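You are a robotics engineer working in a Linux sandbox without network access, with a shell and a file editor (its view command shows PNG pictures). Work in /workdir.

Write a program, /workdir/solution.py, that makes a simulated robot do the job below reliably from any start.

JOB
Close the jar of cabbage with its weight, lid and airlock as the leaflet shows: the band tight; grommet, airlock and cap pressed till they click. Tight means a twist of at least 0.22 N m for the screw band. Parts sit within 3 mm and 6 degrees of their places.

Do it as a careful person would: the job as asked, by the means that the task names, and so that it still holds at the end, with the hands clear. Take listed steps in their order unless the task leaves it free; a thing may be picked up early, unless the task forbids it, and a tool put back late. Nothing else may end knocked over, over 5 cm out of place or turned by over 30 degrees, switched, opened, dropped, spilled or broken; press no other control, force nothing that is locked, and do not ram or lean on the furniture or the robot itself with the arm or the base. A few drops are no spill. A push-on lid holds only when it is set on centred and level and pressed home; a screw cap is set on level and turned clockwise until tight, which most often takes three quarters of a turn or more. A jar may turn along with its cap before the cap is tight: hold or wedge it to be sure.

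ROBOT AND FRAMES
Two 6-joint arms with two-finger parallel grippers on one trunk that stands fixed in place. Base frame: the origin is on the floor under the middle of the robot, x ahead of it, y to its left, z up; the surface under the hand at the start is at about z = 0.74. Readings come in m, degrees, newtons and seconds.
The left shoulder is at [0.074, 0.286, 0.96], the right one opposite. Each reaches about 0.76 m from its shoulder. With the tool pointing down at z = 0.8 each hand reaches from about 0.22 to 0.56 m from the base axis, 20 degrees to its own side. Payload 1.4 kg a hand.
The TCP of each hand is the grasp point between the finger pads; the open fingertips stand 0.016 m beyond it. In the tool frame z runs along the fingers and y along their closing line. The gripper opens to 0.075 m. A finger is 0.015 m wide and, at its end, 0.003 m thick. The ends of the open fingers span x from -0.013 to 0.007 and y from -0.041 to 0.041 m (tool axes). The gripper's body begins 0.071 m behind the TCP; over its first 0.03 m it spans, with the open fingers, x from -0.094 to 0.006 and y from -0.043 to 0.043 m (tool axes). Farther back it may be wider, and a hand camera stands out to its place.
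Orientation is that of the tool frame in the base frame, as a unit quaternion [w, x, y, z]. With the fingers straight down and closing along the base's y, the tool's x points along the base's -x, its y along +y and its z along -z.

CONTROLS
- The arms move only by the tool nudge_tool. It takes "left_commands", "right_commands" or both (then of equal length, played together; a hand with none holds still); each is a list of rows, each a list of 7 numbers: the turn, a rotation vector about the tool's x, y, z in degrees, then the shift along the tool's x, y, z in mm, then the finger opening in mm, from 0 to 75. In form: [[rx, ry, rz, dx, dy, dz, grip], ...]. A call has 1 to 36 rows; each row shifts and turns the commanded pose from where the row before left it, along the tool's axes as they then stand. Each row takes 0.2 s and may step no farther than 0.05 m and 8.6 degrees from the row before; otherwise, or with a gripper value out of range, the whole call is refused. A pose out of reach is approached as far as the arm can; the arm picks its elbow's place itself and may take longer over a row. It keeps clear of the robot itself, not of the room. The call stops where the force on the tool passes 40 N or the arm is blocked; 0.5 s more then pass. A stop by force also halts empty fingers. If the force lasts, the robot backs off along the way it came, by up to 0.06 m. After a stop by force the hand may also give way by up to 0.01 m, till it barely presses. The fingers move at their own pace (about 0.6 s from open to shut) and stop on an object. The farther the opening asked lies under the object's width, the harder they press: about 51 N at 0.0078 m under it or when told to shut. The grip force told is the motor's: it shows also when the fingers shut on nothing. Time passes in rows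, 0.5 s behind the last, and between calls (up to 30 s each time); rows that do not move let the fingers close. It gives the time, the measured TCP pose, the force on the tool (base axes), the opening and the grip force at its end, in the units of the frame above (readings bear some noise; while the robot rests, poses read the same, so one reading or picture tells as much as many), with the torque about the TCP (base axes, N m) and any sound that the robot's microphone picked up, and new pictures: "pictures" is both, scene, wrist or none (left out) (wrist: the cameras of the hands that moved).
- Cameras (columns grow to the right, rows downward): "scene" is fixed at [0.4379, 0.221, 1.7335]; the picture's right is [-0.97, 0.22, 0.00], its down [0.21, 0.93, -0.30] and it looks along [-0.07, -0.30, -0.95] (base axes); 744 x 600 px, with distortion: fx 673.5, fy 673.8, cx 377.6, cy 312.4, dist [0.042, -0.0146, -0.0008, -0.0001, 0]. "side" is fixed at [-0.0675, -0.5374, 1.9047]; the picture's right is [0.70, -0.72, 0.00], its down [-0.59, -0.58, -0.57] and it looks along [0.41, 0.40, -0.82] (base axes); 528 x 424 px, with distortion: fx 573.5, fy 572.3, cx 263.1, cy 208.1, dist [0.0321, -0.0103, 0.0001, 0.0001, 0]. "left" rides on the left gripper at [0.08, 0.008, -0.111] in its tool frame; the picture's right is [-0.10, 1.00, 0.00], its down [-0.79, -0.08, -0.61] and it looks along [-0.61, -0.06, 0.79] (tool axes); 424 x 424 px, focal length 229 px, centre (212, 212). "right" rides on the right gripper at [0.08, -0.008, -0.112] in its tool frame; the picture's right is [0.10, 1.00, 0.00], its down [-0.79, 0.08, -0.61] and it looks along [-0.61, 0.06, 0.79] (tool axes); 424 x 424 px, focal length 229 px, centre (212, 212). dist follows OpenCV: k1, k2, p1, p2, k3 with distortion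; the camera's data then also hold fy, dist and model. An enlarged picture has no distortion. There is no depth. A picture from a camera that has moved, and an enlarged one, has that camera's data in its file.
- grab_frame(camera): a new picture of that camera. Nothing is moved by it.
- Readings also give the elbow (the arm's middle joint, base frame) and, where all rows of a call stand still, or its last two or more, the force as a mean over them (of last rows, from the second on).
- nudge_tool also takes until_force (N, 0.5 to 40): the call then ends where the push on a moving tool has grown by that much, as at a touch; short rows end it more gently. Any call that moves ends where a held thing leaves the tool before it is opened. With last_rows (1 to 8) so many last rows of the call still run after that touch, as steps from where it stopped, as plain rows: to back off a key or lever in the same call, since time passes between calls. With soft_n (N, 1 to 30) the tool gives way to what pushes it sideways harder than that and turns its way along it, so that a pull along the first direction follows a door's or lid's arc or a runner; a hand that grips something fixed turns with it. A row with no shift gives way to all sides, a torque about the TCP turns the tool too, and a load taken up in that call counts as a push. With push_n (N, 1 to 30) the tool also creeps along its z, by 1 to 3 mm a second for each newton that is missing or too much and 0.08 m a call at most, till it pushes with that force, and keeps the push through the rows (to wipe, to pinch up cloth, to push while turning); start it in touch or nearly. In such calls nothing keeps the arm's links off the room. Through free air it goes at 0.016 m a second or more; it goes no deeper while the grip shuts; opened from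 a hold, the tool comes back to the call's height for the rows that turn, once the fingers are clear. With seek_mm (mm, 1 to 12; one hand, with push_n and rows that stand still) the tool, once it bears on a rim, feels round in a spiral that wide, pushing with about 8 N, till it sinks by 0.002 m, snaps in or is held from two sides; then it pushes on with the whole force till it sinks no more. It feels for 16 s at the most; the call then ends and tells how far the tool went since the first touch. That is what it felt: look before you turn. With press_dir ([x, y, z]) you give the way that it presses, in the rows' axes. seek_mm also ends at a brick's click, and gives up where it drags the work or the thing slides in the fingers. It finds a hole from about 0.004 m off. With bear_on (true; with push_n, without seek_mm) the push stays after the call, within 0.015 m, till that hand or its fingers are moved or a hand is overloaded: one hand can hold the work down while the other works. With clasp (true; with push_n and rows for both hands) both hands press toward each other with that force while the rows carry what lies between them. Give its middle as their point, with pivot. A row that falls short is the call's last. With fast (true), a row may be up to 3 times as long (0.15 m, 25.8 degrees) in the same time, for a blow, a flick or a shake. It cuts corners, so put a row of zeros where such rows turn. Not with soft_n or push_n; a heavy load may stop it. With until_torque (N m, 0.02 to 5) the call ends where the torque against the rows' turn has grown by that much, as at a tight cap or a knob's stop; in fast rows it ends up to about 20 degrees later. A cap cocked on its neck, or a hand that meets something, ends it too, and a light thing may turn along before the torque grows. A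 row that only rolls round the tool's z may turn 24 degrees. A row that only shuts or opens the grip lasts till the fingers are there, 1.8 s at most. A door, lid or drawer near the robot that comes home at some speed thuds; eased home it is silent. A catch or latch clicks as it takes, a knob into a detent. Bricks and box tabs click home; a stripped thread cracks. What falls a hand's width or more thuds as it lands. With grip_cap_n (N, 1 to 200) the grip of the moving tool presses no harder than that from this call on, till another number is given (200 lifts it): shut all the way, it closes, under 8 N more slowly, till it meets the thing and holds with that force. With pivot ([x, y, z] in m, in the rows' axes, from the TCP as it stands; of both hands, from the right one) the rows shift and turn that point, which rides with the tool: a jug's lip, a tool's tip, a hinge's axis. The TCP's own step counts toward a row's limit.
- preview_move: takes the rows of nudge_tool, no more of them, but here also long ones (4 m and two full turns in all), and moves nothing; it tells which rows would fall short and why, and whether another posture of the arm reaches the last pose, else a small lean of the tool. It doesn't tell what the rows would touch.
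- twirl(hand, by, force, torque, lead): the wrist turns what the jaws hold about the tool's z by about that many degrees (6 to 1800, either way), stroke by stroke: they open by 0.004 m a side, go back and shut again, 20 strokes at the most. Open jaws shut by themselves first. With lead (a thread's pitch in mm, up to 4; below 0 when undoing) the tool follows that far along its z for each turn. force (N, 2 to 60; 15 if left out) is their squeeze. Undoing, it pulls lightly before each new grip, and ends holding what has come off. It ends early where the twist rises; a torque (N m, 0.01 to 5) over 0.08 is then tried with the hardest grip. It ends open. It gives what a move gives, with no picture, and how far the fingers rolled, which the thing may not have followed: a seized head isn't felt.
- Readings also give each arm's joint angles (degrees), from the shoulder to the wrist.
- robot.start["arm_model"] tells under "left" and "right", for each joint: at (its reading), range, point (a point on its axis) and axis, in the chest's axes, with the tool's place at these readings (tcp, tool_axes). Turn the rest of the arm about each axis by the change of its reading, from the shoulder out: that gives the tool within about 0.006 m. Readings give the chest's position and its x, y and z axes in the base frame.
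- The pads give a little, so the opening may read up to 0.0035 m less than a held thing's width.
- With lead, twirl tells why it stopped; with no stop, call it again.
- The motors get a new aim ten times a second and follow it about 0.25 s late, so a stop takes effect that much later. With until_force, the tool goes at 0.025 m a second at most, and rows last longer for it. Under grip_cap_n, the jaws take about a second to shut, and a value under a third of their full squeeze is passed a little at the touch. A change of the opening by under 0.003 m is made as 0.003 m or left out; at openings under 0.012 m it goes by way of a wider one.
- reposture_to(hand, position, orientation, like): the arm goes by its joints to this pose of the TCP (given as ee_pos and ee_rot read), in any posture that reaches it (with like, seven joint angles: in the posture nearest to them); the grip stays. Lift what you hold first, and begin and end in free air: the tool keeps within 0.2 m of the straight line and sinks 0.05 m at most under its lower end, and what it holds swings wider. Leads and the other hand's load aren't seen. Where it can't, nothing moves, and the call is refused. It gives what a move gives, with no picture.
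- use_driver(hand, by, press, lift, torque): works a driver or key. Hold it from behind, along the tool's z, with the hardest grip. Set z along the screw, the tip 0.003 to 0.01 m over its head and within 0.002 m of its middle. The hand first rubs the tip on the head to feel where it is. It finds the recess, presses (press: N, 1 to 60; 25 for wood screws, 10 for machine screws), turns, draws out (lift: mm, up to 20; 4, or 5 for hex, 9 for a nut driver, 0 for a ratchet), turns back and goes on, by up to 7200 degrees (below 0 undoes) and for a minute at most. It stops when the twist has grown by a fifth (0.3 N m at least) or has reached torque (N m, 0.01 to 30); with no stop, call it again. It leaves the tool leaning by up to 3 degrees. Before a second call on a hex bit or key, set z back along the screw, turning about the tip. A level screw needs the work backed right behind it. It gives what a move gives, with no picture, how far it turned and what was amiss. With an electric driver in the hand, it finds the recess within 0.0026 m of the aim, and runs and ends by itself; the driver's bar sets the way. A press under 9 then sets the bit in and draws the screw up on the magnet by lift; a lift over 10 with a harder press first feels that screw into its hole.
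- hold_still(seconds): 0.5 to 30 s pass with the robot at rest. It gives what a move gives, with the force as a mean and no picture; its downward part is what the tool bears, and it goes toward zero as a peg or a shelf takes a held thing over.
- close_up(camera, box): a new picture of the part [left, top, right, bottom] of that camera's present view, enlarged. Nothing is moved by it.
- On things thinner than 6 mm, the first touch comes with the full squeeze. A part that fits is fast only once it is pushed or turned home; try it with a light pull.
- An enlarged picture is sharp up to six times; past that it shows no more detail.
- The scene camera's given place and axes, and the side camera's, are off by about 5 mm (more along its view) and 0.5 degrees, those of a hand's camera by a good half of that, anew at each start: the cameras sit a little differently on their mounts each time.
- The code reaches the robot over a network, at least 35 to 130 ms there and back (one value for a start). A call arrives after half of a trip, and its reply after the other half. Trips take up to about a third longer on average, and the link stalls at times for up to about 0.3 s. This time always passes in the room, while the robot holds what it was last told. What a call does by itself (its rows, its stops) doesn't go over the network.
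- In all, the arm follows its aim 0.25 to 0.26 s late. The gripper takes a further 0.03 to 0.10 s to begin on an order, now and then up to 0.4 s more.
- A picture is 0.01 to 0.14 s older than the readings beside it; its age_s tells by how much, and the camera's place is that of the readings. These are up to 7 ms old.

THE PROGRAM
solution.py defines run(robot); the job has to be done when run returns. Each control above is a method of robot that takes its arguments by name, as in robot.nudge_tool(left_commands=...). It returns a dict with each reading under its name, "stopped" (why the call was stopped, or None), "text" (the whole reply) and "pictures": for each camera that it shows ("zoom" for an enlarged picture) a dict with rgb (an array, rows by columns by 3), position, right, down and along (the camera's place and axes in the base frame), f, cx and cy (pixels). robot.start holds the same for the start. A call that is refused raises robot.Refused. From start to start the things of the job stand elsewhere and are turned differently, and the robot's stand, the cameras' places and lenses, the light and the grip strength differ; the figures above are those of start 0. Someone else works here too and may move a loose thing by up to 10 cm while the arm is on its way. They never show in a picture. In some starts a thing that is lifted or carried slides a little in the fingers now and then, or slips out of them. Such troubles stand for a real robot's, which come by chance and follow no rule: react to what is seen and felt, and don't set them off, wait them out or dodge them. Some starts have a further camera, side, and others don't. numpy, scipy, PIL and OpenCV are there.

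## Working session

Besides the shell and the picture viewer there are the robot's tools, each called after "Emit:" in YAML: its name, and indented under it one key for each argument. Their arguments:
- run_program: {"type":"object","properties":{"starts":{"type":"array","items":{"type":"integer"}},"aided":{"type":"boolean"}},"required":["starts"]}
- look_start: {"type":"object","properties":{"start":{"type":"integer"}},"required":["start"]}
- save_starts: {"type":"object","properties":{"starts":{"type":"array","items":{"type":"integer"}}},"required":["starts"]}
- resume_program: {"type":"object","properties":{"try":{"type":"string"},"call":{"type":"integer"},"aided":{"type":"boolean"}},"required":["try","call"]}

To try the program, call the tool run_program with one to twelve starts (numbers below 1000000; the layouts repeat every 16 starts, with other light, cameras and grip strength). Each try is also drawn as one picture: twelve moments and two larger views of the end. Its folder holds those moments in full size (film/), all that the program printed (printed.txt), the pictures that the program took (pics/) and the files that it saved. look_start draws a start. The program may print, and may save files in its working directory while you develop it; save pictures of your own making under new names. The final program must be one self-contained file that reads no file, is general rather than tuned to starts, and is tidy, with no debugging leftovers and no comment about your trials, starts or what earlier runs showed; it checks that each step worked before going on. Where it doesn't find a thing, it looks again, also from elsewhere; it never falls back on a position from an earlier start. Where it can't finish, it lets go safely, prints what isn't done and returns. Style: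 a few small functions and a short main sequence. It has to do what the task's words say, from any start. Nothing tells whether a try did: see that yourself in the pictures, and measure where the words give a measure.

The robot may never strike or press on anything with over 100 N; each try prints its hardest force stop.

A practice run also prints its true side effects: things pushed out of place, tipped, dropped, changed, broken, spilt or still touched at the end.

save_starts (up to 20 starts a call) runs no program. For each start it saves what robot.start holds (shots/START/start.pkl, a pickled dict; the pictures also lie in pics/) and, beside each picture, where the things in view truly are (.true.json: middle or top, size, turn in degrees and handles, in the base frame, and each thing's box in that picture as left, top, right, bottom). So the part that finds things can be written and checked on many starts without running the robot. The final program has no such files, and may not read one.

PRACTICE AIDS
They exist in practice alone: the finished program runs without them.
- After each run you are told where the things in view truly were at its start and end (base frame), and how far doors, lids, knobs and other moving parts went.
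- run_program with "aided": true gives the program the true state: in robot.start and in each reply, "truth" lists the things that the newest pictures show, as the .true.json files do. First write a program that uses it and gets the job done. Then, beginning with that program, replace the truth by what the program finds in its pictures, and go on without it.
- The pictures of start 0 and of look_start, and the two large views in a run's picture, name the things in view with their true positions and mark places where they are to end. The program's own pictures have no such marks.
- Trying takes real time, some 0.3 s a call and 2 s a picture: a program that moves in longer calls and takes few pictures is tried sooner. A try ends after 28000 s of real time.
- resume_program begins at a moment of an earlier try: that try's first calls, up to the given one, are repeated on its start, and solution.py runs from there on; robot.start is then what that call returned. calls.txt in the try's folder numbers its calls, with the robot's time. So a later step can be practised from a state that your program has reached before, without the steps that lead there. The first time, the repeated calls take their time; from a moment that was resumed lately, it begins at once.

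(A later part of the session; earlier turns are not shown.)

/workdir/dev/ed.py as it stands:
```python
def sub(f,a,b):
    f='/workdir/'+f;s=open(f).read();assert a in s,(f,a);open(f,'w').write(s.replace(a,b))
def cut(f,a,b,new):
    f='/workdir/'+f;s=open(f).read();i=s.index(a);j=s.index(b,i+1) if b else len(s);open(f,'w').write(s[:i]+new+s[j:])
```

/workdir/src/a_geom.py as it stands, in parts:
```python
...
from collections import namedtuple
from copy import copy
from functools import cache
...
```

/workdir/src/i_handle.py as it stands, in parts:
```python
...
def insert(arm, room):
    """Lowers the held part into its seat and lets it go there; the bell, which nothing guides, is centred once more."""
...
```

```bash
cd /workdir && python3 - <<'E'
import sys; sys.path.insert(0,'dev')
from ed import *
sub('src/a_geom.py','from copy import copy','from contextlib import suppress\nfrom copy import copy')
E
cat src/f_arm.py src/j_fasten.py
```

```text
# ---------------------------------------------------------------- moving an arm

Load = namedtuple('Load', 'name pose width opening')  # a held part, its pose in the tool frame, and its grasp
FINGERTIPS = np.array([6, 0, 16]) * MM  # between the fingers' foremost corners
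LINK = 0.05  # the radius of the balls that enclose an arm's links


def hand_balls(opening):
    """Balls (x, y, z, radius) in the tool frame that enclose the gripper and its camera, with a margin."""
    balls = []
    for z in (16, 12, 8, 3, -3, -10, -19, -30, -42, -56):
        back, thick = Fingers.section(z)
        balls += [(x, s * (opening / 2 / MM + y), z, (16 - z) / 16) for s in (1, -1) for y in (0, thick)
                  for x in np.linspace(back, 6, 3 + int(-back / 14))]
    balls += [(x, y, -86, 22) for x in (-82, -57, -32, -7) for y in (-32, 0, 32)]
    balls += [(-44, 0, -120, 42), (-44, 0, -160, 42), (20, 0, -128, 16), (55, 0, -125, 16), (92, 0, -122, 26)]
    return np.array(balls) * MM


class Arm(Camera):
    """One arm with its camera: where it is told to be, where it truly is, and what it holds."""

    def __init__(self, robot, side):
        super().__init__(robot, side)
        self.side, self.other, self.clicks, self.mishaps = side, None, 0, []
        self.note(robot.start)
        self.aim, self.meant, self.grip, self.load = self.joints, self.joints, self.width, None
        self.offsets, self.lead, self.sightings = np.zeros(6), np.zeros(6), []
        self.mount = self.told_mount = np.linalg.inv(fk(side, self.joints)) @ self.told

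    def note(self, reply):
        self.reply, self.width = reply, reply[self.side + '_width']
        self.joints = ik(self.side, read_pose(reply, self.side))
        heard = reply.get('heard') or ''
        self.clicks += heard.count('snap') + heard.count('click') - heard.count('pop')

    @property
    def gripping(self):
        return self.reply[self.side + '_grip_force'] > 3 and self.width > MM

    def pose(self, q=None):
        """The true pose of the tool when the joints read q."""
        return shifted(fk(self.side, (self.joints if q is None else q) + self.offsets), self.shift)

    @property
    def goal(self):
        """Where the command means the tool to be."""
        return self.pose(self.meant)

    @property
    def tip(self):
        """The middle of the held part, or else the fingertips."""
        return carry(self.pose(), self.load.pose[:3, 3] if self.load else FINGERTIPS)

    def solve(self, T):
        return ik(self.side, shifted(T, -self.shift)) - self.offsets

    @property
    def limits(self):
        """The least and the greatest readings at which the joints are within their range, as read and in truth."""
        return LIMITS[:, 0] - np.minimum(self.offsets, 0), LIMITS[:, 1] - np.maximum(self.offsets, 0)

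    def leeway(self, q):
        """How far the joints are from their limits and the elbow from being stretched."""
        low, high = self.limits
        return np.minimum(np.minimum(q - low, high - q).min(-1), 0.6 * (q[..., 2] - 32 * RAD))

    def strength(self, q, point):
        """The greatest downward force at a point that the joints keep up without counting as blocked."""
        levers = [np.cross(F[..., :3, :3] @ axis, point - self.shift - F[..., :3, 3])[..., 2]
                  for F, axis in zip(chain(self.side, q + self.offsets), AXES)]
        leads = -np.stack(levers, -1) / STIFFNESS
        spare = np.where(leads > 0, LIMITS[:, 1] - q, q - LIMITS[:, 0])
        return (np.minimum(spare, 0.185) / (np.abs(leads) + 1e-9)).min(-1)

    def misgiving(self, q):
        """How near postures are to those in which a step has just gone wrong."""
        return sum(np.exp(-norm(q - posture) ** 2 / 0.4) for posture in self.mishaps)

    def links(self, q):
        """Centres of balls that enclose the forearm and the wrist's motors."""
        elbow, wrist, knuckle = chain(self.side, q + self.offsets)[2:5]
        forearm = elbow[..., None, :3, 3] + np.linspace(0, 1, 5)[:, None] * (wrist - elbow)[..., None, :3, 3]
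        return np.concatenate([forearm, carry(knuckle, np.outer([0, 0.06], UP))], -2) + self.shift

    def elbow_room(self, room, q):
        return room.gap(self.links(q)).min(-1) - LINK

    def balls(self, q):
        """Centres and radii of balls that enclose the arm, the hand and its load."""
        hand, load, links = hand_balls(self.grip), self.load, self.links(q)
        if load:
            hand = np.r_[hand, np.pad(carry(load.pose, SHAPES[load.name].hull[::2]), ((0, 0), (0, 1)))]
        return np.concatenate([carry(self.pose(q), hand[:, :3]), links], -2), np.r_[hand[:, 3], [LINK] * links.shape[-2]]

    def clearance(self, room, q):
        """The least gap between the arm in the postures q and all around it."""
        centres, radii = self.balls(q)
        theirs, their_radii = self.other.balls(self.other.joints)
        distance, nearest = cKDTree(theirs).query(centres, distance_upper_bound=0.17)
        return (np.minimum(room.gap(centres), distance - np.r_[their_radii, 0][nearest] - 0.025) - radii).min(-1)

    def play(self, path, pace=30 * MM, **options):
        """Runs the command through these postures, pace a row at most. Tells whether it got to the end."""
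        aims = [self.aim]
        for q in path:
            poses = fk(self.side, np.linspace(aims[-1], q, 9))
            step = 8 * np.abs([difference(A, B) for A, B in zip(poses, poses[1:])]).max(0)
            aims += list(np.linspace(aims[-1], q, 2 + int(max(norm(step[:3]) / pace, norm(step[3:]) / min(0.12, 6 * pace))))[1:])
        poses = fk(self.side, np.array(aims))
        steps = np.linalg.inv(poses[:-1]) @ poses[1:]
        rows = np.c_[rotvec(steps[:, :3, :3]) / RAD, steps[:, :3, 3] / MM, np.full(len(steps), np.clip(self.grip / MM, 0, 75))]
        for first in range(0, len(rows), 36):
            self.note(self.robot.nudge_tool(**{self.side + '_commands': rows[first:first + 36].tolist()}, **options))
            if self.reply['stopped'] or any(words in self.reply['text'] for words in ('now the measured one', 'out of reach')):
                self.mishaps.append(aims[-1])
                self.aim, self.meant, self.lead = self.joints, self.joints, np.zeros(6)
                return False
        self.aim, self.meant = aims[-1], aims[-1] - self.lead
        return True

    def move(self, path, pace=30 * MM, **options):
        if not self.play(path, pace, **options):
            raise Failed(f'the {self.side} arm was stopped: {self.reply["stopped"] or "out of reach"}')

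    def glide(self, T, pace=8 * MM):
        """Moves the tool straight to T."""
        path = self.solve(between(self.goal, T, np.linspace(0, 1, 2 + int(norm(difference(T, self.goal)[:3]) / pace))[1:]))
        if norm(difference(T, self.pose(np.clip(path[-1], *self.limits)))[:3]) > 3 * MM:
            raise Failed(f'the {self.side} arm does not reach')
        self.move(np.clip(np.clip(path, *self.limits) + self.lead, *(LIMITS + [RAD, -RAD]).T), 1.5 * pace)

    def settle(self, T, tolerance=0.8 * MM, tries=10, push=np.inf):
        """Brings the tool to T against the joints' friction and sag, unless something pushes it up this hard."""
        self.glide(T)
        for _ in range(tries):
            error = difference(T, self.pose())
            if norm(error * [1, 1, 0.7, 0.03, 0.03, 0.03]) < tolerance or self.reply[self.side + '_force'][2] > push:
                break
            self.correct(error)
            self.glide(T)

    def correct(self, error):
        """Lets the command lead the goal by this much more, sparing the shoulder, which sticks the most."""
        J, weights = jacobian(self.side, self.joints), np.repeat([1, 0.01], 3)
        step = np.linalg.solve(J.T * weights @ J + np.diag([0, 0.01, 0, 0, 0, 0]) + 1e-5 * np.eye(6), J.T * weights @ error)
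        self.lead = np.clip(self.lead + step, -3 * RAD, 3 * RAD)

    def bear(self, poses, force, point, ahead=0.0):
        """Runs the tool through poses, but at its present height less ahead, pressing down at a point by its joints' springs."""
        path = []
        for T in poses:
            T = shifted(T, UP * ((self.pose() - T)[2, 3] - ahead))
            q, wrench = self.solve(T), -force * np.r_[UP, np.cross(point - T[:3, 3], UP)]
            path.append(q + self.lead + jacobian(self.side, q + self.offsets).T @ wrench / STIFFNESS)
        return self.play(path, 12 * MM)

    def relax(self):
        self.play([self.joints + self.lead], 10 * MM)

    def set_grip(self, opening, force=None):
        self.grip = opening
        self.play([self.aim], **({'grip_cap_n': force} if force else {}))

    def detours(self, q, toward):
        """The posture q, postures above it, behind it and beside it toward another, and a tucked one."""
        T = self.pose(q)
        directions = np.array([UP, -T[:3, 2], unit((self.pose(toward) - T)[:3, 3] * [1, 1, 0])])
        shifts = [(50, 0, 0), (110, 0, 0), (0, 60, 0), (70, 60, 0), (180, 40, 0), (250, 100, 0), (20, 0, 85)]
        ways = self.solve(shifted(T, shifts @ directions * MM))
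        return [q, *ways[self.leeway(ways) > 2 * RAD], np.r_[q[0], np.radians([-15, 85, 70, 0, 0])]]

    def route(self, room, goal):
        """The shortest way to a posture that keeps well clear of everything, or None."""
        stops = [self.detours(self.joints, goal), self.detours(goal, self.joints)]
        ends = np.array([self.joints, goal])
        tight = self.clearance(room, ends)

        @cache
        def berth(a, b):
            """The widest berth that a leg keeps, allowing for its ends being near to things."""
            postures = np.linspace(a, b, 2 + int(np.abs(np.subtract(a, b)).max() / (2 * RAD)))
            gaps, away = self.clearance(room, postures), norm(self.pose(postures)[:, None, :3, 3] - self.pose(ends)[:, :3, 3])
            return np.maximum(gaps, ((gaps[:, None] - tight + 0.15 * abs(tight) + MM) / (7 * away + 1e-6)).max(1)).min()

        ways = sorted(([ends[0], a, b, goal] for a, b in product(*stops)),
                      key=lambda way: norm(np.diff(way, axis=0) * [2, 2, 2, 1, 1, 0.5]).sum())
        for wanted, way in product((0.035, 0.015, 0.005), ways):
            if all(berth(tuple(a), tuple(b)) > wanted for a, b in zip(way, way[1:])):
                return way[1:]

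    def back_off(self, room):
        """Gets out of a tight place by small steps, each to where the arm has the most room."""
        path, steps = [self.joints], 1.5 * RAD * np.array(list(product((0, -1, 1), repeat=6)))
        while len(path) < 20 and self.clearance(room, path[-1]) < 0.035:
            postures = np.clip(path[-1] + steps, *self.limits)
            path.append(postures[self.clearance(room, postures).argmax()])
        self.move(path[1:], 10 * MM)

    def travel(self, room, *goals):
        """Goes to the first of these postures to which there is a clear way."""
        for _ in range(2):
            way = next(filter(None, (self.route(room, goal) for goal in goals)), None)
            if way is not None:
                break
            self.back_off(room)
        else:
            raise Failed(f'the {self.side} arm has no clear way')
        self.lead = np.zeros(6)
        self.move(np.repeat(way, 2, 0)[:-1])
        if np.abs(self.joints - self.aim).max() > 2 * RAD:
            self.aim = self.joints
            self.move(way[-1:])

    def park(self, room):
        """Gets out of the way and out of the cameras' sight; a load stays over the table."""
        rest = np.radians([25, 5, 95, 70, 0, 0] if self.load else [80, -15, 95, 70, 0, 0]) * [SIDES[self.side], 1, 1, 1, 1, 1]
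        if np.abs(self.joints - rest).max() > 3 * RAD:
            self.travel(room, rest)

    def vantages(self, room, point, dips, distances):
        """Postures from which the hand's camera sees a point, and its lines of sight."""
        az, dip, distance = (v.ravel() for v in np.meshgrid(np.arange(-120, 121, 10) * RAD, np.radians(dips), distances))
        sights = heading(az) * np.cos(dip)[:, None] - UP * np.sin(dip)[:, None]
        R = leaning(az, 68 * RAD - dip)
        q = self.solve(frame(R, point - distance[:, None] * sights - R @ self.mount[:3, 3]))
        good = np.flatnonzero(self.leeway(q) > 5 * RAD)
        good = good[self.clearance(room, q[good]) > 0.02] if len(good) else good
        return q[good], sights[good]

    def place(self, told=None):
        if told is not None:
            self.joints = ik(self.side, told @ np.linalg.inv(self.told_mount))
        return self.pose() @ self.mount

    def screens(self):
        return [(Fingers(arm.width), arm.pose()) for arm in (self, self.other)]

    def find_fingers(self):
        """Corrects the camera's place on the hand by the outline of the fingers."""
        self.set_grip(0.04)
        view = self.look(self.pose()[:3, 3], 0.04)
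        T, fingers, view.screens = self.pose(), Fingers(self.width), []
        tried = sweep(view, fingers, [shifted(T, view.R[:, 2] * d * MM) for d in (-6, -3, 0, 3, 6)], 0.01)
        match = max((fit([view], fingers, S, belief(0.005, 1e-4)) for S in tried), key=lambda m: m.evidence)
        if match.share > 0.4:
            self.mount = shifted(self.mount, (T - match.pose)[:3, 3] @ T[:3, :3])

    def find_itself(self, room):
        """Corrects the arm's pose by the boards that its camera sees from near by."""
        if self.sightings:
            self.calibrate()
        view, count = self.look().favour(COLOURS[BOARDS[0]]), len(self.sightings)
        view.screens += [(SHAPES[name], T) for name, T in room.items() if name in PARTS + ['jar']]
        doubt = 0.07 if not count else 0.03 if count < 3 else 0.01
        for name, T in room.ground().items():
            board, sight = SHAPES[name], T[:3, 3] - view.eye
            if norm(sight) < 0.5 and unit(sight)[2] < -0.4 and view.outline(board, T)[-1] > 0.45:
                turns = [turned(T, UP * a * doubt, T[:3, 3]) for a in np.linspace(-2, 2, 9)]
                tried = sweep(view, board, [shifted(S, view.R[:, 2] * d * doubt) for S in turns for d in (-0.3, 0, 0.3)], doubt)
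                prior = belief(0.4 * doubt, 1.5 * doubt, 1.5 * doubt)
                match = max((fit([view], board, S, prior, slack=4 * MM) for S in tried[:3]), key=lambda m: m.evidence)
                match = fit([view], board, match.pose, prior)
                if match.share > 0.7:
                    self.sightings.append((self.joints, np.linalg.inv(self.pose()) @ match.pose, T))
        if len(self.sightings) > count:
            self.calibrate()
            view.camera = self.place()
            self.gains = self.gains * balance(view, room)

    def calibrate(self):
        """Fits joint offsets and a shift to the sightings, those from postures like the present one counting most."""
        q, seen, true = map(np.array, zip(*self.sightings))
        spread = np.outer(0.4 + norm(q - self.joints), [2 * MM, 2 * MM, 1.2 * MM, 0.004, 0.004, 0.008])

        def misfit(x):
            T = shifted(fk(self.side, q + x[:6]), x[6:]) @ seen
            errors = np.c_[(T - true)[:, :3, 3], rotvec(T[:, :3, :3] @ np.swapaxes(true[:, :3, :3], 1, 2))]
            return np.r_[(errors / spread).ravel(), x / np.r_[np.radians([1.5, 1.5, 1.5, 5, 5, 5]), [0.02] * 3]]

        x = least_squares(misfit, np.r_[self.offsets, self.shift], loss='soft_l1').x
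        self.offsets, self.shift = x[:6], x[6:]




# ---------------------------------------------------------------- pressing and screwing home

# the opening, how far the fingertips reach down into the body, the least, best and greatest lean, and the count of clicks
# when the part is home; the body is pressed by its tube, and through the bell if it comes loose later
Touch = namedtuple('Touch', 'opening depth leans clicks', defaults=[0])
TOUCHES = {'grommet': Touch(0.013, 0, (7.5, 18, 50), 1), 'body': Touch(0, 0.018, (20, 28, 45), 2),
           'bell': Touch(0, 0.015, (27, 32, 37), 2), 'cap': Touch(0.008, 0, (7.5, 18, 50), 3)}
TAPER = np.array([0.51, 0, 0.86])  # from the middle of the shut fingers to their tips


def pressing_pose(arms, room, top, touch, shift=0.02 * UP):
    """The arm and the tool pose, free also when shifted, that can press hardest at or under a point, and that force."""
    az, lean = (v.ravel() for v in np.meshgrid(np.arange(-180, 180, 5) * RAD, np.arange(touch.leans[0], touch.leans[2] + 1, 2.5)))
    R, options = leaning(az, lean * RAD), []
    poses, hand = frame(R, top - R @ (FINGERTIPS - touch.depth * TAPER)), hand_balls(touch.opening)
    both = np.array([poses, shifted(poses, shift + touch.depth * UP)])
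    free = (room.gap(carry(both, hand[:, :3])) - hand[:, 3]).min((0, 2)) > 0
    for arm in arms:
        q = arm.solve(both)
        force = np.minimum(arm.strength(q[0], top), 34 if touch.clicks else 10)
        spare = np.minimum(arm.leeway(q), 4 * arm.elbow_room(room, q)).min(0)
        value = force - np.interp(lean, touch.leans, [3, 0, 8]) + 30 * np.minimum(spare, 0.12) - 5 * arm.misgiving(q[0])
        options += [(value[i], arm, poses[i], force[i]) for i in np.flatnonzero(free & (spare > 2 * RAD))]
    if not options:
        raise Failed('no fingertip gets there')
    return max(options, key=lambda option: option[0])[1:]


def poise(arm, room, tool, touch):
    """Brings the fingertips to just over the jar's top, checking their place on the way; gives a pose to go back to."""
    above = [shifted(tool, UP * (touch.depth + gap)) for gap in (0.02, 0.005, 0.004)]
    arm.other.park(room)
    arm.grip = touch.opening
    arm.travel(room, arm.solve(above[0]))
    for T, reach in zip(above, (0.015, 0.005, 0.003)):
        arm.settle(T)
        register(arm, room, reach, carry(tool, FINGERTIPS)[2] + touch.depth + 0.02)
    arm.settle(above[-1], 0.6 * MM)
    if touch.depth:
        arm.settle(shifted(tool, 0.007 * UP), MM, 4, push=4)
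    return above[0]


def press_home(cell, name):
    """Presses a part down with the fingertips, harder and harder, till it clicks."""
    room, touch, rim = cell.room, TOUCHES[name], 'body' if name == 'bell' else name
    top = mouth(room, rim)
    arm, tool, most = pressing_pose(cell.arms, room.without(name).without(rim), top, touch)
    above = poise(arm, room, tool, touch)
    lower(arm, shifted(tool, -0.008 * UP))
    for force in np.arange(6, min(1.5 * most, 37), 2):
        height = (arm.pose() - tool)[2, 3]
        missed = height < -0.015 or force == 8 and height > 0.005
        if cell.clicks >= touch.clicks or missed or not arm.bear([tool] * 2, force, top):
            break
    arm.relax()
    arm.set_grip(0)
    arm.settle(above, 4 * MM)
    if cell.clicks < touch.clicks:
        raise Failed(f'the {name} did not click')


def draw_along(arm, way):
    """Draws the fingertips along a level way till they get there, slip off or meet something, and lifts them."""
    start, lead, done = arm.pose(), arm.lead, np.zeros(3)
    for _ in range(40):
        T = shifted(start, way * np.clip((done @ unit(way) + 5 * MM) / norm(way), 0, 1))
        borne, done = arm.bear([T], 3.5, arm.tip), (arm.pose() - start)[:3, 3]
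        if not borne or norm(arm.reply[arm.side + '_force']) > 13 or done[2] < -5 * MM or norm((done - way)[:2]) < norm(way) / 4:
            break
        arm.correct(0.5 * difference(T, arm.pose()) * [1, 1, 0, 0.5, 0.5, 0.5])
    end, arm.lead = arm.pose(), lead
    arm.bear([end], 3, arm.tip)
    arm.settle(shifted(end, 0.03 * UP), 4 * MM)
    return done * [1, 1, 0]


def bell_astray(room):
    """Whether the bell hangs so far aside or askew that, the doubt of the measure counted in, it may be out of its place."""
    return norm((room['bell'] - room['body'])[:2, 3]) > 1.8 * MM or off_seat(room, 'bell')[2] > 4


def centre_bell(cell):
    """Slides the bell, which hangs loose in the body, toward the middle of its tube."""
    room, touch = cell.room, TOUCHES['bell']
    way = 1.4 * (mouth(room, 'body') - mouth(room, 'bell')) * [1, 1, 0]
    arm, tool, _ = pressing_pose(cell.arms, room.without('bell').without('body'), mouth(room, 'body') - way / 2, touch)
    poise(arm, room, tool, touch)
    arm.settle(shifted(tool, 0.004 * UP), 0.5 * MM, 6, push=4)
    for force in np.arange(0.5, 5, 0.5):
        if (arm.pose() - tool)[2, 3] > 0.7 * MM:
            arm.bear([tool], force, arm.tip, MM)
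    draw_along(arm, way)


def ways_out(arms, room, name):
    """The level shifts that a part can make without meeting anything, those that lead to the most grasps first."""
    T, others, options = room[name], room.without(name), []
    hull = carry(T, SHAPES[name].hull) + 3 * MM * UP
    for way in 0.04 * heading(np.arange(16) * np.pi / 8):
        gap = others.gap(hull + np.linspace(0.2, 1, 5)[:, None, None] * way).min()
        counts = [np.isfinite(rate(arms, others, grasps(name), shifted(T, far * way))).sum() for far in (0.6, 1, 2)]
        value = np.log1p(counts).sum() - 20 * norm((T[:3, 3] + way)[:2] - [0.4, 0]) + 2000 * min(gap, 0)
        options += [(value, way)] * bool(gap > -6 * MM)
    return [way for _, way in sorted(options, key=lambda option: -option[0])]


def drag(cell, name):
    """Draws a part that can't be grasped into the open, with the fingertips resting on it or in it."""
    room, middle = cell.room, cell.room[name][:3, 3]
    top = np.r_[middle[:2], carry(room[name], SHAPES[name].hull)[:, 2].max()]
    for way in ways_out(cell.arms, room, name):
        with suppress(Failed):
            arm, tool, _ = pressing_pose(cell.arms, room.without(name), top, Touch(0, 0, (5, 18, 70)), way)
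            arm.other.park(room)
            arm.grip = 0
            arm.travel(room, *arm.solve(np.array([shifted(tool, 0.04 * UP), backed(tool, 0.05)])))
            break
    else:
        raise Failed(f'no hand gets at the {name}')
    aim_at(arm, room, name)
    tool = shifted(tool, room[name][:3, 3] - middle)
    arm.settle(shifted(tool, 0.005 * UP), push=4)
    lower(arm, shifted(tool, -0.02 * UP))
    room[name] = shifted(room[name], 0.7 * draw_along(arm, way))


def longest_stroke(arms, room):
    """The grasp with which the band can be turned farthest while pressed down, and by how many radians."""
    ways, T, options = grasps('band'), seat_pose(room, 'band', SEATS['band'].home + 2), []
    wanted = (ways.merit > -0.6) & (ways.poses[:, 0, 2, 2] < -0.6)
    for arm, values in zip(arms, rate(arms, room.without('band'), ways, T, wanted)):
        q = arm.solve(T @ ways.poses)
        good = (values > -np.inf) & (arm.leeway(q) > 4 * RAD) & (arm.strength(q, T[:3, 3]) > 22)
        good &= np.abs(q - np.roll(q, 1, 1)).max(2) < 1
        runs = np.cumprod([np.roll(good, k, 1) for k in range(18)], 0).sum(0)
        value = np.minimum(runs, 13) + 5 * ways.merit[:, None]
        w, spin = np.unravel_index(value.argmax(), value.shape)
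        options.append((Move(value[w, spin], arm, ways.width[w], ways.opening[w], ways.poses[w, spin], None), runs[w, spin] - 1))
    move, steps = max(options, key=lambda option: option[0].value)
    if steps < 2:
        raise Failed('no hand can turn the band')
    return move, steps * 12 * RAD


def tight(twists):
    """Whether the twists read so far show 0.22 N m, with a margin for the wrist's friction."""
    return np.clip(np.subtract(twists, 0.3), 0, 0.06).sum() > 0.11


def turn_stroke(arm, start, axis, stroke, twists):
    """Turns the gripped band clockwise, pressing down so that the jar stays, and notes the twists. Gives the angle turned."""
    for turn in np.arange(0, stroke + 1e-6, 6 * RAD)[1:]:
        borne = arm.bear([turned(start, -turn * UP, axis)], 20 if max(twists) > 0.2 else 16, axis)
        twists.append(arm.reply[arm.side + '_ft_torque'][2] * borne)
        if not borne or tight(twists) or (arm.pose() - start)[2, 3] < -0.015:
            break
    return turn


def screw_band(cell):
    """Turns the band stroke by stroke till it is tight, following the jar if that creeps."""
    room = cell.room
    move, stroke = longest_stroke(cell.arms, room)
    arm, axis, total, twists = move.arm, room['band'][:3, 3], 0, [0]
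    room['band'] = frame(p=axis)
    start = reach_for(room, 'band', move)
    lowest = start[2, 3] - (off_seat(room, 'band')[1] - SEATS['band'].home) * MM
    while total < 5 * np.pi:
        arm.set_grip(0, 200)
        if abs(arm.width - move.width) > 0.005:
            break
        turn = turn_stroke(arm, start, axis, stroke, twists)
        arm.relax()
        creep = (arm.pose() - turned(start, -turn * UP, axis))[:3, 3] * [1, 1, 0]
        arm.set_grip(move.opening)
        if norm(creep) > 3 * MM:
            start, axis = shifted(start, creep), axis + creep
            room.update({name: shifted(room[name], creep) for name in room.stacked()})
        if tight(twists):
            return arm.glide(backed(arm.goal, 0.04))
        total += turn
        start = shifted(start, -UP * min(turn / (2 * np.pi) * 4 * MM, max(start[2, 3] - lowest, 0)))
        arm.move(arm.solve(np.array([turned(start, -a * UP, axis) for a in np.linspace(turn, 0, 12)])) + arm.lead)
        arm.settle(start, 1.2 * MM, 4)
    arm.set_grip(move.opening)
    raise Failed('the band does not get tight')


# ---------------------------------------------------------------- the job

def prepare(cell):
    """Finds the things and the errors of the arms' readings, starting afresh after a mishap."""
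    for _ in range(3):
        try:
            survey(cell)
            for arm in cell.arms:
                warm_up(arm, cell.room)
            return
        except cell.troubles as mishap:
            cell.pause(mishap)
    raise Failed('the things could not be made out')


def look_for(cell, name):
    """Finds a part: on the jar, unless it is known to be elsewhere, and then on the table."""
    take_stock(cell)
    if name not in cell.room or name in cell.room.stacked():
        gather(cell)
        try:
            return inspect(cell, name, SEATS[name].home, 0.018)
        except Failed as mishap:
            cell.pause(mishap)
    locate(cell, name)


def work_on(cell, name, goes_left):
    """Takes a part as far toward its place as one go allows; tells whether it is home."""
    room, seat = cell.room, SEATS[name]
    look_for(cell, name)
    if not seated(room, name):
        move = plan(cell.arms, room, name)
        if move is None:
            drag(cell, name)
            return False
        take(room, name, move)
        if move.place is not None:
            set_down(move.arm, room, [move.place])
            return False
        deliver(cell, move.arm)
        inspect(cell, name, min(seat.release, seat.home + 5) if name in ('band', *PRESSED) else seat.home, 0.006)
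    if not seated(room, name):
        raise Failed(f'the {name} sits askew')
    if name == 'bell' and goes_left > 8 and bell_astray(room):
        centre_bell(cell)
        return False
    if name == 'bell' and cell.clicks < TOUCHES[name].clicks:
        press_home(cell, name)
        return False
    if name in ('band', *PRESSED):
        screw_band(cell) if name == 'band' else press_home(cell, name)
        take_stock(cell)
        gather(cell)
        inspect(cell, name, seat.home, 0.018)
        if not seated(room, name) or off_seat(room, name)[1] > seat.home + 2.5:
            raise Failed(f'the {name} is not home')
    return True


def free_hands(cell):
    """Notes a part that has slipped out, and sets down one that is still held."""
    room = cell.room
    for arm in cell.arms:
        if arm.load and not arm.gripping:
            name = arm.load.name
            if name in with_load(room, arm).stacked():
                room[name] = seat_pose(room, name, SEATS[name].home)
            arm.load = None
    for arm in cell.arms:
        if arm.load:
            take_stock(cell)
            put_aside(arm, room)


def install(cell, name):
    """Works on a part till it is home, starting afresh after each mishap."""
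    cell.part = name
    for arm in cell.arms:
        arm.mishaps.clear()
    for goes_left in range(20, 0, -1):
        try:
            free_hands(cell)
            if work_on(cell, name, goes_left):
                return
        except cell.troubles as mishap:
            cell.pause(mishap)
    raise Failed(f'the {name} could not be put in place')


def withdraw(cell):
    """Lets go of what is held and takes the hands away, as far as that can be done."""
    for step in (free_hands, Cell.park):
        try:
            step(cell)
        except cell.troubles as mishap:
            print(mishap)


def run(robot):
    cell, left = Cell(robot), list(PARTS)
    try:
        prepare(cell)
        for name in PARTS:
            install(cell, name)
            left.remove(name)
        print('the jar is closed')
    except cell.troubles as reason:
        print(f'{reason}; not done: {", ".join(left)}')
    withdraw(cell)
```

```bash
cd /workdir && cat src/g_plan.py src/i_handle.py
```

```text
# ---------------------------------------------------------------- choosing a grasp

# walls that the pads can meet (mm): from which height to which, how far off the axis their middle is, how wide they are,
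# and how much is to be said against them
Wall = namedtuple('Wall', 'low high offset width drawback', defaults=[0])
WALLS = {'weight': [Wall(12, 21, 0, 14), Wall(1, 10, 0, 42)],
         'ring': [Wall(5, 9, 22.5, 7), Wall(5, 9, -22.5, 7), Wall(5, 9, 0, 52, 3), Wall(0, 5, 0, 42, 3)],
         'lid': [Wall(7, 16, 0, 25), Wall(5, 7, 0, 52)], 'band': [Wall(0, 20, 0, 60)],
         'grommet': [Wall(8, 17, 0, 21), Wall(2, 8, 0, 14)], 'body': [Wall(20, 74, 0, 34), Wall(2, 13, 0, 9)],
         'bell': [Wall(0, 31, 0, 22)], 'cap': [Wall(0, 12, 0, 41)]}
SQUEEZE = {'weight': 25, 'ring': 15, 'lid': 25, 'band': 25, 'grommet': 15, 'body': 15, 'bell': 10, 'cap': 15}  # N

# what a part sits on, and the heights of its foot above that one's foot (mm):
# at the first touch, from which on it may be let go, at which it is let go, and when home
Seat = namedtuple('Seat', 'base touch entered release home')
SEATS = {'weight': Seat('jar', 162, 152, 141, 137.7), 'ring': Seat('jar', 162, 160.5, 159.5, 157),
         'lid': Seat('ring', 9, 6.5, 4, 4), 'band': Seat('jar', 168, 159, 155, 150), 'grommet': Seat('lid', 16, 12.5, 9.5, 8),
         'body': Seat('grommet', 17, 9, 5, 3), 'bell': Seat('body', 74, 69, 54, 27), 'cap': Seat('body', 74, 70.5, 67.5, 66)}

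Grasps = namedtuple('Grasps', 'poses width opening merit')  # tool poses in a part's frame, by way of holding and by spin
Move = namedtuple('Move', 'value arm width opening pick place')  # place: where the part goes, None for its seat
FAIR = 1.0  # a move of this value is worth no rest on the way


def mouth(room, name):
    return carry(room[name], UP * SHAPES[name].height / 2)


def seat_pose(room, name, height):
    """The pose of a part whose foot stands this many mm above the foot of its base."""
    base = SEATS[name].base
    return frame(p=mouth(room, base) + UP * (height * MM - SHAPES[base].height + SHAPES[name].height / 2))


def backed(T, distance):
    return shifted(T, -distance * T[..., :3, 2])


def spun(G):
    """Tool poses in a part's frame, spun about its axis."""
    return frame(rot(np.outer(np.arange(0, 360, 12) * RAD, UP))) @ G[..., None, :, :]


@cache
def grasps(name):
    """The ways to hold a part; their merit grows with the length of wall that lies well within the pads."""
    shape, ways = SHAPES[name], []
    for wall in WALLS[name]:
        opening = min(wall.width + (10 if wall.width < 15 else 14), 75) * MM
        line = np.arange(wall.low + 0.25, wall.high, 0.5)[:, None] * UP * MM - UP * shape.height / 2
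        hands = [(d, hand_balls(opening)) for d in (0, 0.01, 0.02)] + [(0.05, hand_balls(0))]
        for lean, height, depth in product(np.arange(-144, 145, 6) * RAD, np.linspace(0.1, 0.9, 3 + len(line) // 40), (2, 4, 7, 12)):
            R = leaning(0.0, lean)
            G = frame(R, line[int(height * len(line))] + R @ [-np.clip(6 * lean, -2, 3), wall.offset, depth - 16] * MM)
            x, _, z = carry(np.linalg.inv(G), line).T / MM
            cover = 0.5 * np.clip(np.min([7.5 - x, 0.55 * (16 - z), 0.7 * (x - Fingers.section(z)[0]) + 1.5], 0), 0, 4).sum()
            if cover > 2.5 and all((shape.gap(carry(backed(G, d), hand[:, :3])) - hand[:, 3]).min() > MM for d, hand in hands):
                awkward = np.interp(abs(lean / RAD - 15), [0, 45, 150], [0, 0.7, 1.2]) + wall.drawback
                ways.append((G, wall.width * MM, opening, 0.5 * np.log(min(cover, 60) / 20) - awkward))
    G, width, opening, merit = map(np.array, zip(*ways))
    return Grasps(spun(G), width, opening, merit - merit.max())


def rate(arms, room, ways, T, wanted=True):
    """How well each arm can take a part at T or leave it there, by way and by spin; -inf where it can't."""
    poses, values = T @ ways.poses, np.full((len(arms), *ways.poses.shape[:2]), -np.inf)
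    for width, opening in set(zip(ways.width, ways.opening)):
        wide, shut = hand_balls(opening), hand_balls(width)
        lowest = (poses[..., 2, :] @ np.c_[wide[:, :3], np.ones(len(wide))].T - wide[:, 3]).min(-1)
        tried = np.nonzero(((ways.width == width) & wanted)[:, None] & (lowest > TABLE) & (poses[..., 2, 2] < 0.2))
        tool = poses[tried]
        stops = np.array([tool, backed(tool, 0.025), backed(tool, 0.06), shifted(tool, 0.04 * UP)])
        postures = np.array([arm.solve(stops) for arm in arms])
        free = np.array([arm.leeway(q).min(0) for arm, q in zip(arms, postures)])
        gap = np.where(free.max(0) > 2 * RAD, 3 * MM, 0)
        for stop, hand in zip([*stops, tool, tool], [wide[::5], wide[::2], wide[::2], shut[::2], shut[:40], wide]):
            alive = gap > 0.5 * MM
            gap[alive] = np.minimum(gap[alive], (room.gap(carry(stop[alive], hand[:, :3])) - hand[:, 3]).min(-1))
        for arm, q, spare in zip(arms, postures, free):
            alive = (gap > 0.5 * MM) & (spare > 2 * RAD)
            spare[alive] = np.minimum(spare[alive], 4 * arm.elbow_room(room, q[0, alive]))
        strain = [0.5 * q[:, 4] ** 2 + 0.15 * q[:, 5] ** 2 + arm.misgiving(q) for arm, q in zip(arms, postures[:, 0])]
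        values[:, tried[0], tried[1]] = np.where((gap > 0.5 * MM) & (free > 2 * RAD),
                                                 0.3 * gap / MM + 3 * np.minimum(free, 0.15) - strain, -np.inf)
    return values


def rate_seat(arms, room, ways, name):
    """As rate, for the grasps with which the hand's camera has a good view of the seat."""
    lean = np.arctan2(-ways.poses[:, 0, 2, 0], -ways.poses[:, 0, 2, 2]) / RAD
    values = rate(arms, room, ways, seat_pose(room, name, SEATS[name].release), lean > -14)
    return values - np.interp(lean, [-12, 0, 64, 100], [0.5, 0, 0, 0.7])[:, None]


def free_spots(room):
    """Places with room around them: the best on the table to either side, and the best on the lid board."""
    P = np.array([(x, y, 0) for x in np.arange(0.32, 0.53, 0.02) for y in np.arange(-0.4, 0.41, 0.02)])
    P[:, 2] = room.level(P)
    P = P[(room.level(P[:, None] + 0.04 * heading(np.arange(8) * np.pi / 4)) == P[:, 2:]).all(1)]
    free = np.min([SHAPES[name].gap(carry(np.linalg.inv(T), P + 0.02 * UP)) * (0.6 if name in ('jar', 'leaflet') else 1)
                   for name, T in room.items() if name != 'lid board'], 0)
    score = np.minimum(free, 0.08) - 0.15 * np.abs(P[:, 0] - 0.39) - 0.08 * np.abs(np.abs(P[:, 1]) - 0.15)
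    raised, left = P[:, 2] > TABLE, P[:, 1] > room['jar'][1, 3]
    zones = [zone & (free > 0.03) for zone in (raised, ~raised & left, ~raised & ~left)]
    return [P[zone][score[zone].argmax()] for zone in zones if zone.any()]


def rests(room, name, tilts=None, drop=0.0):
    """Poses in which a part can be let go: those in which it stays, or with given tilts and this far over the ground."""
    tilts = tilts or [tilt for tilt in (0, 90) if tilt in RESTS[name] and (name, tilt) != ('body', 0)]
    axes = [np.sin(tilt * RAD) * heading(az) + np.cos(tilt * RAD) * UP for tilt in tilts
            for az in np.arange(8 if tilt else 1) * np.pi / 4]
    poses = [posed(spot, axis) for spot in free_spots(room) for axis in axes]
    return [shifted(T, UP * (drop + T[2, 3] - carry(T, SHAPES[name].hull)[:, 2].min())) for T in poses]


def best_move(arms, ways, here, there, place=None):
    value = here.max(2) + there.max(2) + ways.merit
    a, w = np.unravel_index(value.argmax(), value.shape)
    return Move(value[a, w], arms[a], ways.width[w], ways.opening[w], ways.poses[w, here[a, w].argmax()], place)


def plan(arms, room, name):
    """The first move of the best way to take a part to its seat, with up to two rests on the way; None if there is none.

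    A flat part that lies upside down is let go steeply tilted, so that it tips over."""
    ways, others = grasps(name), room.without(name)
    here, seat = rate(arms, others, ways, room[name]), rate_seat(arms, others, ways, name)
    move = best_move(arms, ways, here, seat)
    if move.value < FAIR and here.max() > -np.inf:
        places = rests(others, name)
        tables = [rate(arms, others, ways, T) for T in places]
        worth = [best_move(arms, ways, table, seat).value for table in tables]
        for table, T, value in zip(tables, places, worth):
            onward = max(min(best_move(arms, ways, table, further).value, v) for further, v in zip(tables, worth))
            first = best_move(arms, ways, here, table, T)
            value = min(first.value + 0.5, max(value, onward - 0.7)) + 0.1 * first.value - 0.7 - norm((T - room[name])[:2, 3])
            move = max(move, first._replace(value=value), key=lambda m: m.value)
    for tilt, drop in ((45, 0.002), (60, 0.015), (70, 0.03)):
        if move.value == -np.inf and room[name][2, 2] < np.cos(tilt * RAD):
            moves = [best_move(arms, ways, here, rate(arms, others, ways, T), T) for T in rests(others, name, [tilt], drop)]
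            move = max([move, *moves], key=lambda m: m.value)
    return move if move.value > -np.inf else None




# ---------------------------------------------------------------- looking at the jar's top

def with_load(room, arm):
    return Room(room, **{arm.load.name: arm.pose() @ arm.load.pose}) if arm.load else room


def watch(arm, room, point):
    """Puts an arm's camera where it sees a point from the side of the other one's."""
    theirs = unit((point - arm.other.place()[:3, 3]) * [1, 1, 0])
    arm.grip = 0.075
    postures, sights = arm.vantages(room, point, [10, 20, 30], [0.24, 0.28, 0.33, 0.38])
    if not len(postures):
        raise Failed(f'the {arm.side} arm finds no place to watch from')
    distances = norm((arm.pose(postures) @ arm.mount)[:, :3, 3] - point)
    cost = (sights @ theirs) ** 2 + 2 * distances + 0.2 * postures[:, 4] ** 2 + np.abs(sights[:, 2] + 0.34)
    cost += 0.3 * arm.misgiving(postures)
    arm.travel(room, *postures[np.argsort(cost)[:40:8]])


def register(arm, room, reach, top):
    """A picture of the jar from its neck up to the height top, by which the arm's position is corrected."""
    (stack, T), low = room.stack(), TABLE + 0.125
    view = arm.look(np.r_[T[:2, 3], (low + top) / 2], max(0.055, (top - low) / 2 + 0.008) + 0.5 * reach)
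    view.screens += [(SHAPES[a.load.name], a.pose() @ a.load.pose) for a in (arm, arm.other) if a.load]
    depths = np.linspace(-1, 1, 7 if reach > 0.01 else 3) * reach
    tried = sweep(view, stack, [shifted(T, unit(T[:3, 3] - view.eye) * depth) for depth in depths], reach, 0.3)
    matches = [fit([view], stack, S, belief(0.005, 0.01)) for S in [T, *tried[:len(depths) // 2]]]
    match = max(matches, key=lambda m: m.evidence - 0.35 * norm((m.pose - T)[:3, 3]) / reach)
    if match.share < 0.38:
        raise Failed('the jar is not seen where it was')
    arm.shift = arm.shift + (T - match.pose)[:3, 3]
    view.camera = arm.place()
    return view


def measure(views, room, name, reach, turns=np.zeros((1, 3))):
    """The pose of a part on or over the jar that lies within reach of where it is thought to be, perhaps turned."""
    shape, T, matches = SHAPES[name], room[name], []
    for view in views:
        view.screens = [s for s in view.screens if isinstance(s[0], Fingers)]
        view.screens += [(SHAPES[other], room[other]) for other in room.stacked() if other != name]
    if reach < 2 * MM:
        return fit(views, shape, T, belief([reach, reach, 0.3 * reach], 0.01, axis=T[:3, 2]), slack=MM)
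    for T, distance, tried in ((T, reach / 4, turns[:1]), (T, reach, turns)):
        for view in views * 2:
            T = sweep(view, shape, [turned(T, turn, T[:3, 3]) for turn in tried], distance, 0.25)[0]
        T = fit(views, shape, T, belief(distance, 0.1, axis=T[:3, 2]), slack=2 * MM).pose
        matches.append(fit(views, shape, T, belief(distance, 0.1, axis=T[:3, 2]), slack=0.7 * MM))
    return max(matches, key=lambda match: match.evidence)


def off_seat(room, name):
    """How far a part is beside its seat (mm), how high its foot is (mm), and its tilt (degrees)."""
    offset = (room[name] - seat_pose(room, name, 0))[:3, 3] / MM
    return norm(offset[:2]), offset[2], angle(room[name][:3, 2], UP) / RAD


def seated(room, name):
    """Whether a part is in its seat, though perhaps not yet pressed or screwed home."""
    if name not in room.stacked():
        return False
    (aside, height, tilt), seat, play = off_seat(room, name), SEATS[name], 2 if name == 'bell' else 1
    return aside < 3 * play and tilt < 6 * play and height < min(seat.entered, seat.home + 9)


def inspect(cell, name, height, reach):
    """Measures how a part sits on the jar, both hands' cameras being in place; forgets it if it isn't seen there."""
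    base = SEATS[name].base
    if base in PRESSED:
        cell.room[base] = seat_pose(cell.room, base, SEATS[base].home)
    room = Room(cell.room, **{name: seat_pose(cell.room, name, height)})
    cell.room.pop(name, None)
    views = [register(arm, room, reach, room.stack()[1][2, 3] + 0.03) for arm in cell.arms]
    match = measure(views, room, name, 10 * MM, np.r_[[[0, 0, 0]], 0.2 * heading(np.arange(6) * np.pi / 3)])
    if match.share < 0.5 or (match.pose - seat_pose(room, name, SEATS[name].home))[2, 3] < -3 * MM:
        raise Failed(f'the {name} is not seen on the jar')
    cell.room[name] = match.pose


def gather(cell):
    """Brings both hands' cameras to the jar's top."""
    for arm in cell.arms:
        watch(arm, cell.room, cell.room.stack()[1][:3, 3])


# ---------------------------------------------------------------- taking a part and putting it down

def nearest_spin(T, G, tool):
    """The tool pose with the grasp G on a part at T, spun about the part's axis so as to be nearest to a given one."""
    M = G[:3, :3] @ tool[:3, :3].T @ T[:3, :3]
    return T @ frame(rot(UP * np.arctan2(M[0, 1] - M[1, 0], M[0, 0] + M[1, 1]))) @ G


def aim_at(arm, room, name):
    """Corrects the arm's pose and the part's by pictures from the hand."""
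    if name in room.stacked():
        return register(arm, room, 0.018, mouth(room, name)[2] + 0.01)
    arm.find_itself(room)
    view, shape = arm.look_at(room, name, 0.02), SHAPES[name]
    T = room.rested(name, sweep(view, shape, [room[name]], 0.015, 0.3)[0], view.eye)
    match = fit([view], shape, T, belief([0.005, 0.005, 0.002], 0.02, axis=T[:3, 2]))
    if match.share < 0.45:
        raise Failed(f'the {name} is not where it was')
    room[name] = match.pose


def reach_for(room, name, move):
    """Puts the open fingers around a part; gives the tool's pose."""
    arm, tool = move.arm, room[name] @ move.pick
    arm.other.park(room)
    arm.grip = move.opening
    arm.travel(room, arm.solve(backed(tool, 0.06)))
    aim_at(arm, room, name)
    tool = nearest_spin(room[name], move.pick, tool)
    arm.settle(backed(tool, 0.025), 1.5 * MM)
    arm.settle(backed(tool, 0.003), 1.5 * MM)
    arm.settle(tool, tries=4, push=4)
    return tool


def take(room, name, move):
    arm, tool = move.arm, reach_for(room, name, move)
    arm.set_grip(max(move.width - 0.005, 0), SQUEEZE[name])
    arm.play([arm.aim] * 2)
    if not arm.gripping or arm.width > move.width + 0.003:
        arm.set_grip(move.opening)
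        raise Failed(f'the fingers did not get the {name}')
    arm.load = Load(name, np.linalg.inv(move.pick), move.width, move.opening)
    del room[name]
    arm.glide(shifted(tool, 0.04 * UP))


def held_way(arm):
    return Grasps(spun(np.linalg.inv(arm.load.pose))[None], np.array([arm.load.width]), np.array([arm.load.opening]), None)


def lower(arm, T, guided=0.0):
    """Lowers the tool to T, or till a light push moves it no farther; the last stretch may be guided. Gives what is left."""
    force, left = 0, (arm.pose() - T)[2, 3]
    while left > 0.5 * MM and force < 6:
        if not arm.bear([T], force, arm.tip, min(left, 3 * MM)):
            raise Failed(f'the {arm.side} hand could not be lowered')
        before, left = left, (arm.pose() - T)[2, 3]
        arm.correct((0.5 if left > guided else 0.15) * difference(T, arm.pose()) * [1, 1, 0, 0.5, 0.5, 0.5])
        force += before - left < MM
    arm.bear([T], force / 2, arm.tip)
    return (arm.pose() - T)[2, 3]


def let_go(arm, room):
    """Opens the fingers, a little higher up if they are hemmed in, and backs off."""
    load, grip = arm.load, arm.grip
    room[load.name], arm.load = arm.pose() @ load.pose, None
    arm.set_grip(load.opening)
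    if arm.width < load.opening - 4 * MM:
        arm.set_grip(grip)
        arm.settle(shifted(arm.pose(), 0.008 * UP), 2 * MM)
        arm.set_grip(load.opening)
    arm.relax()
    arm.glide(backed(arm.goal, 0.06))


def set_down(arm, room, places):
    """Sets the held part down in the handiest of some poses; tells whether any was within reach."""
    way = held_way(arm)
    values = np.array([rate([arm], room, way, T)[0, 0] - norm((T - arm.pose())[:2, 3]) for T in places])
    if not np.isfinite(values).any():
        return False
    place, spin = np.unravel_index(values.argmax(), values.shape)
    tool = places[place] @ way.poses[0, spin]
    arm.travel(room, arm.solve(shifted(tool, 0.04 * UP)))
    arm.find_itself(room)
    arm.settle(shifted(tool, 0.008 * UP), 1.5 * MM)
    lower(arm, shifted(tool, -0.002 * UP), 0.005)
    let_go(arm, room)
    return True


def put_aside(arm, room):
    """Sets the held part down wherever it can be: at rest if possible, else tilted and low over the ground."""
    name = arm.load.name
    for tilts, drop in ((None, 0), (None, 0.01), ([25, 50], 0.005), ([25, 50, 75, 110, 145], 0.025)):
        if set_down(arm, room, rests(room, name, tilts, drop)):
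            return
    raise Failed(f'there is no place to set the {name} down')


# ---------------------------------------------------------------- bringing a part to its seat

def sight(arm, room, reach):
    """Measures where the held part is with respect to its seat, looking again more widely if need be."""
    name, base = arm.load.name, SEATS[arm.load.name].base
    for reach in (reach, 0.012):
        views = [register(a, room, reach, mouth(with_load(room, arm), name)[2]) for a in (arm, arm.other)]
        if base != 'jar':
            room[base] = measure(views, with_load(room, arm), base, MM).pose
        match = measure(views, with_load(room, arm), name, reach, np.outer([0, -0.12, 0.12, -0.25, 0.25], arm.pose()[:3, 1]))
        if match.share > 0.45:
            arm.load = arm.load._replace(pose=np.linalg.inv(arm.pose()) @ match.pose)
            return
    raise Failed(f'the {name} is not seen in the fingers')


def over(arm, room, height):
    """The tool pose at which the held part is upright over its seat, its foot at this height."""
    return nearest_spin(seat_pose(room, arm.load.name, height), np.linalg.inv(arm.load.pose), arm.goal)


def line_up(arm, room):
    """Brings the held part over its seat, and the other hand's camera beside it."""
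    name, way = arm.load.name, held_way(arm)
    values = rate_seat([arm], room, way, name)[0, 0]
    spins = [spin for spin in np.argsort(-values) if values[spin] > -np.inf]
    arm.travel(room, *arm.solve(seat_pose(room, name, SEATS[name].touch + 15) @ way.poses[0, spins[:9:3]]))
    register(arm, room, 0.018, mouth(with_load(room, arm), name)[2])
    watch(arm.other, with_load(room, arm), mouth(room, SEATS[name].base))
    sight(arm, room, 0.018)
    arm.settle(over(arm, room, SEATS[name].touch + 10), 1.5 * MM)


def centre(arm, room, height):
    """Moves and measures till the held part is upright over its seat."""
    for _ in range(6):
        arm.settle(over(arm, room, height), 0.7 * MM)
        sight(arm, room, 0.005)
        error = difference(over(arm, room, 0), arm.pose())
        if norm(error[:2]) < 0.7 * MM and norm(error[3:5]) < 1.5 * RAD:
            return


def lowest_release(arm, room):
    """The least height of the held part at which the open fingers keep well clear of the seat."""
    seat, hand = SEATS[arm.load.name], hand_balls(arm.load.opening)
    heights = np.arange(seat.release, seat.entered - 2)
    gaps = [(room.gap(carry(over(arm, room, height), hand[:, :3])) - hand[:, 3]).min() for height in heights]
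    return heights[np.argmax(np.minimum(gaps, 4 * MM))]


def insert(arm, room):
    """Lowers the held part into its seat and lets it go there; the bell, which nothing guides, is centred once more."""
    name, seat = arm.load.name, SEATS[arm.load.name]
    for _ in range(3):
        centre(arm, room, seat.touch + 5)
        release = lowest_release(arm, room) if name == 'bell' else seat.release
        left = lower(arm, over(arm, room, release), (seat.touch - release) * MM)
        if release + left / MM < seat.entered:
            if name == 'bell':
                centre(arm, room, release)
            return let_go(arm, room)
        arm.glide(over(arm, room, seat.touch + 10))
    raise Failed(f'the {name} does not go in')


def deliver(cell, arm):
    """Puts the held part into its seat; after a mishap that leaves it in the fingers, looks round and tries once more."""
    try:
        line_up(arm, cell.room)
        insert(arm, cell.room)
    except Failed as mishap:
        if not (arm.load and arm.gripping):
            raise
        cell.pause(mishap)
        take_stock(cell)
        line_up(arm, cell.room)
        insert(arm, cell.room)
```

```bash
cd /workdir && cat dev/mk.sh; ls dev | tr '\n' ' '; echo; cat dev/flip.py; cat dev/trace.py 2>/dev/null | head -120
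```

```text
#!/bin/bash
# usage: mk.sh probe.py  -> solution.py = src + probe + wrapper
cd /workdir; cat src/*.py $@ dev/wrap.py > solution.py; python3 -m py_compile solution.py
b1.py b2.py b3.py b4.py b5.py b6.py b7.py b8.py b9.py bad.py bare.pkl base0.py bells.pkl bundle.py calls.py cmdq.py common.py ed.py fake.py final.py flip.py g0.py g1.py g2.py g3.py g4.py h1.py h2.py h3.py h4.py h5.py hem0.pkl hem1.pkl ik0.py j1.py j2.py j3.py jumps.py k1.py kin0.py lib.py mk.sh mont.py obs.py obs2.py p1.py p10.py p11.py p12.py p2.py p20.py p21.py p3.py p4.py p5.py p6.py p7.py p8.py p9.py phys.py q1.py q2.py q3.py q4.py q5.py r1.py r2.py r3.py r4.py reg.pkl s1.py s1.sh s2.py shapes0.py show.py sl.py sum.sh t1.py t10.py t11.py t2.py t3.py t4.py t5.py t6.py t7.py t8.py t9.py u0.py u1.py u2.py u3.py u4.py u5.py u6.py u7.py vis0.py w1.py wrap.py 

_inst=install
def install(cell,name):
    room=cell.room;cell.part=name
    try:
        look_for(cell,name);ways,others=grasps(name),room.without(name);here=rate(cell.arms,others,ways,room[name])
        for tilt,drop in ((140,.004),(130,.015),(120,.02),(110,.03)):
            m=max([best_move(cell.arms,ways,here,rate(cell.arms,others,ways,T),T) for T in rests(others,name,[tilt],drop)],key=lambda m:m.value)
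            print('FLIP',name,tilt,m.value)
            if m.value>-np.inf:
                take(room,name,m);set_down(m.arm,room,[m.place]);break
    except Failed as e: cell.pause(e)
    print('FLIPPED')
    _inst(cell,name)
    if name=='band': raise Failed('end')
```

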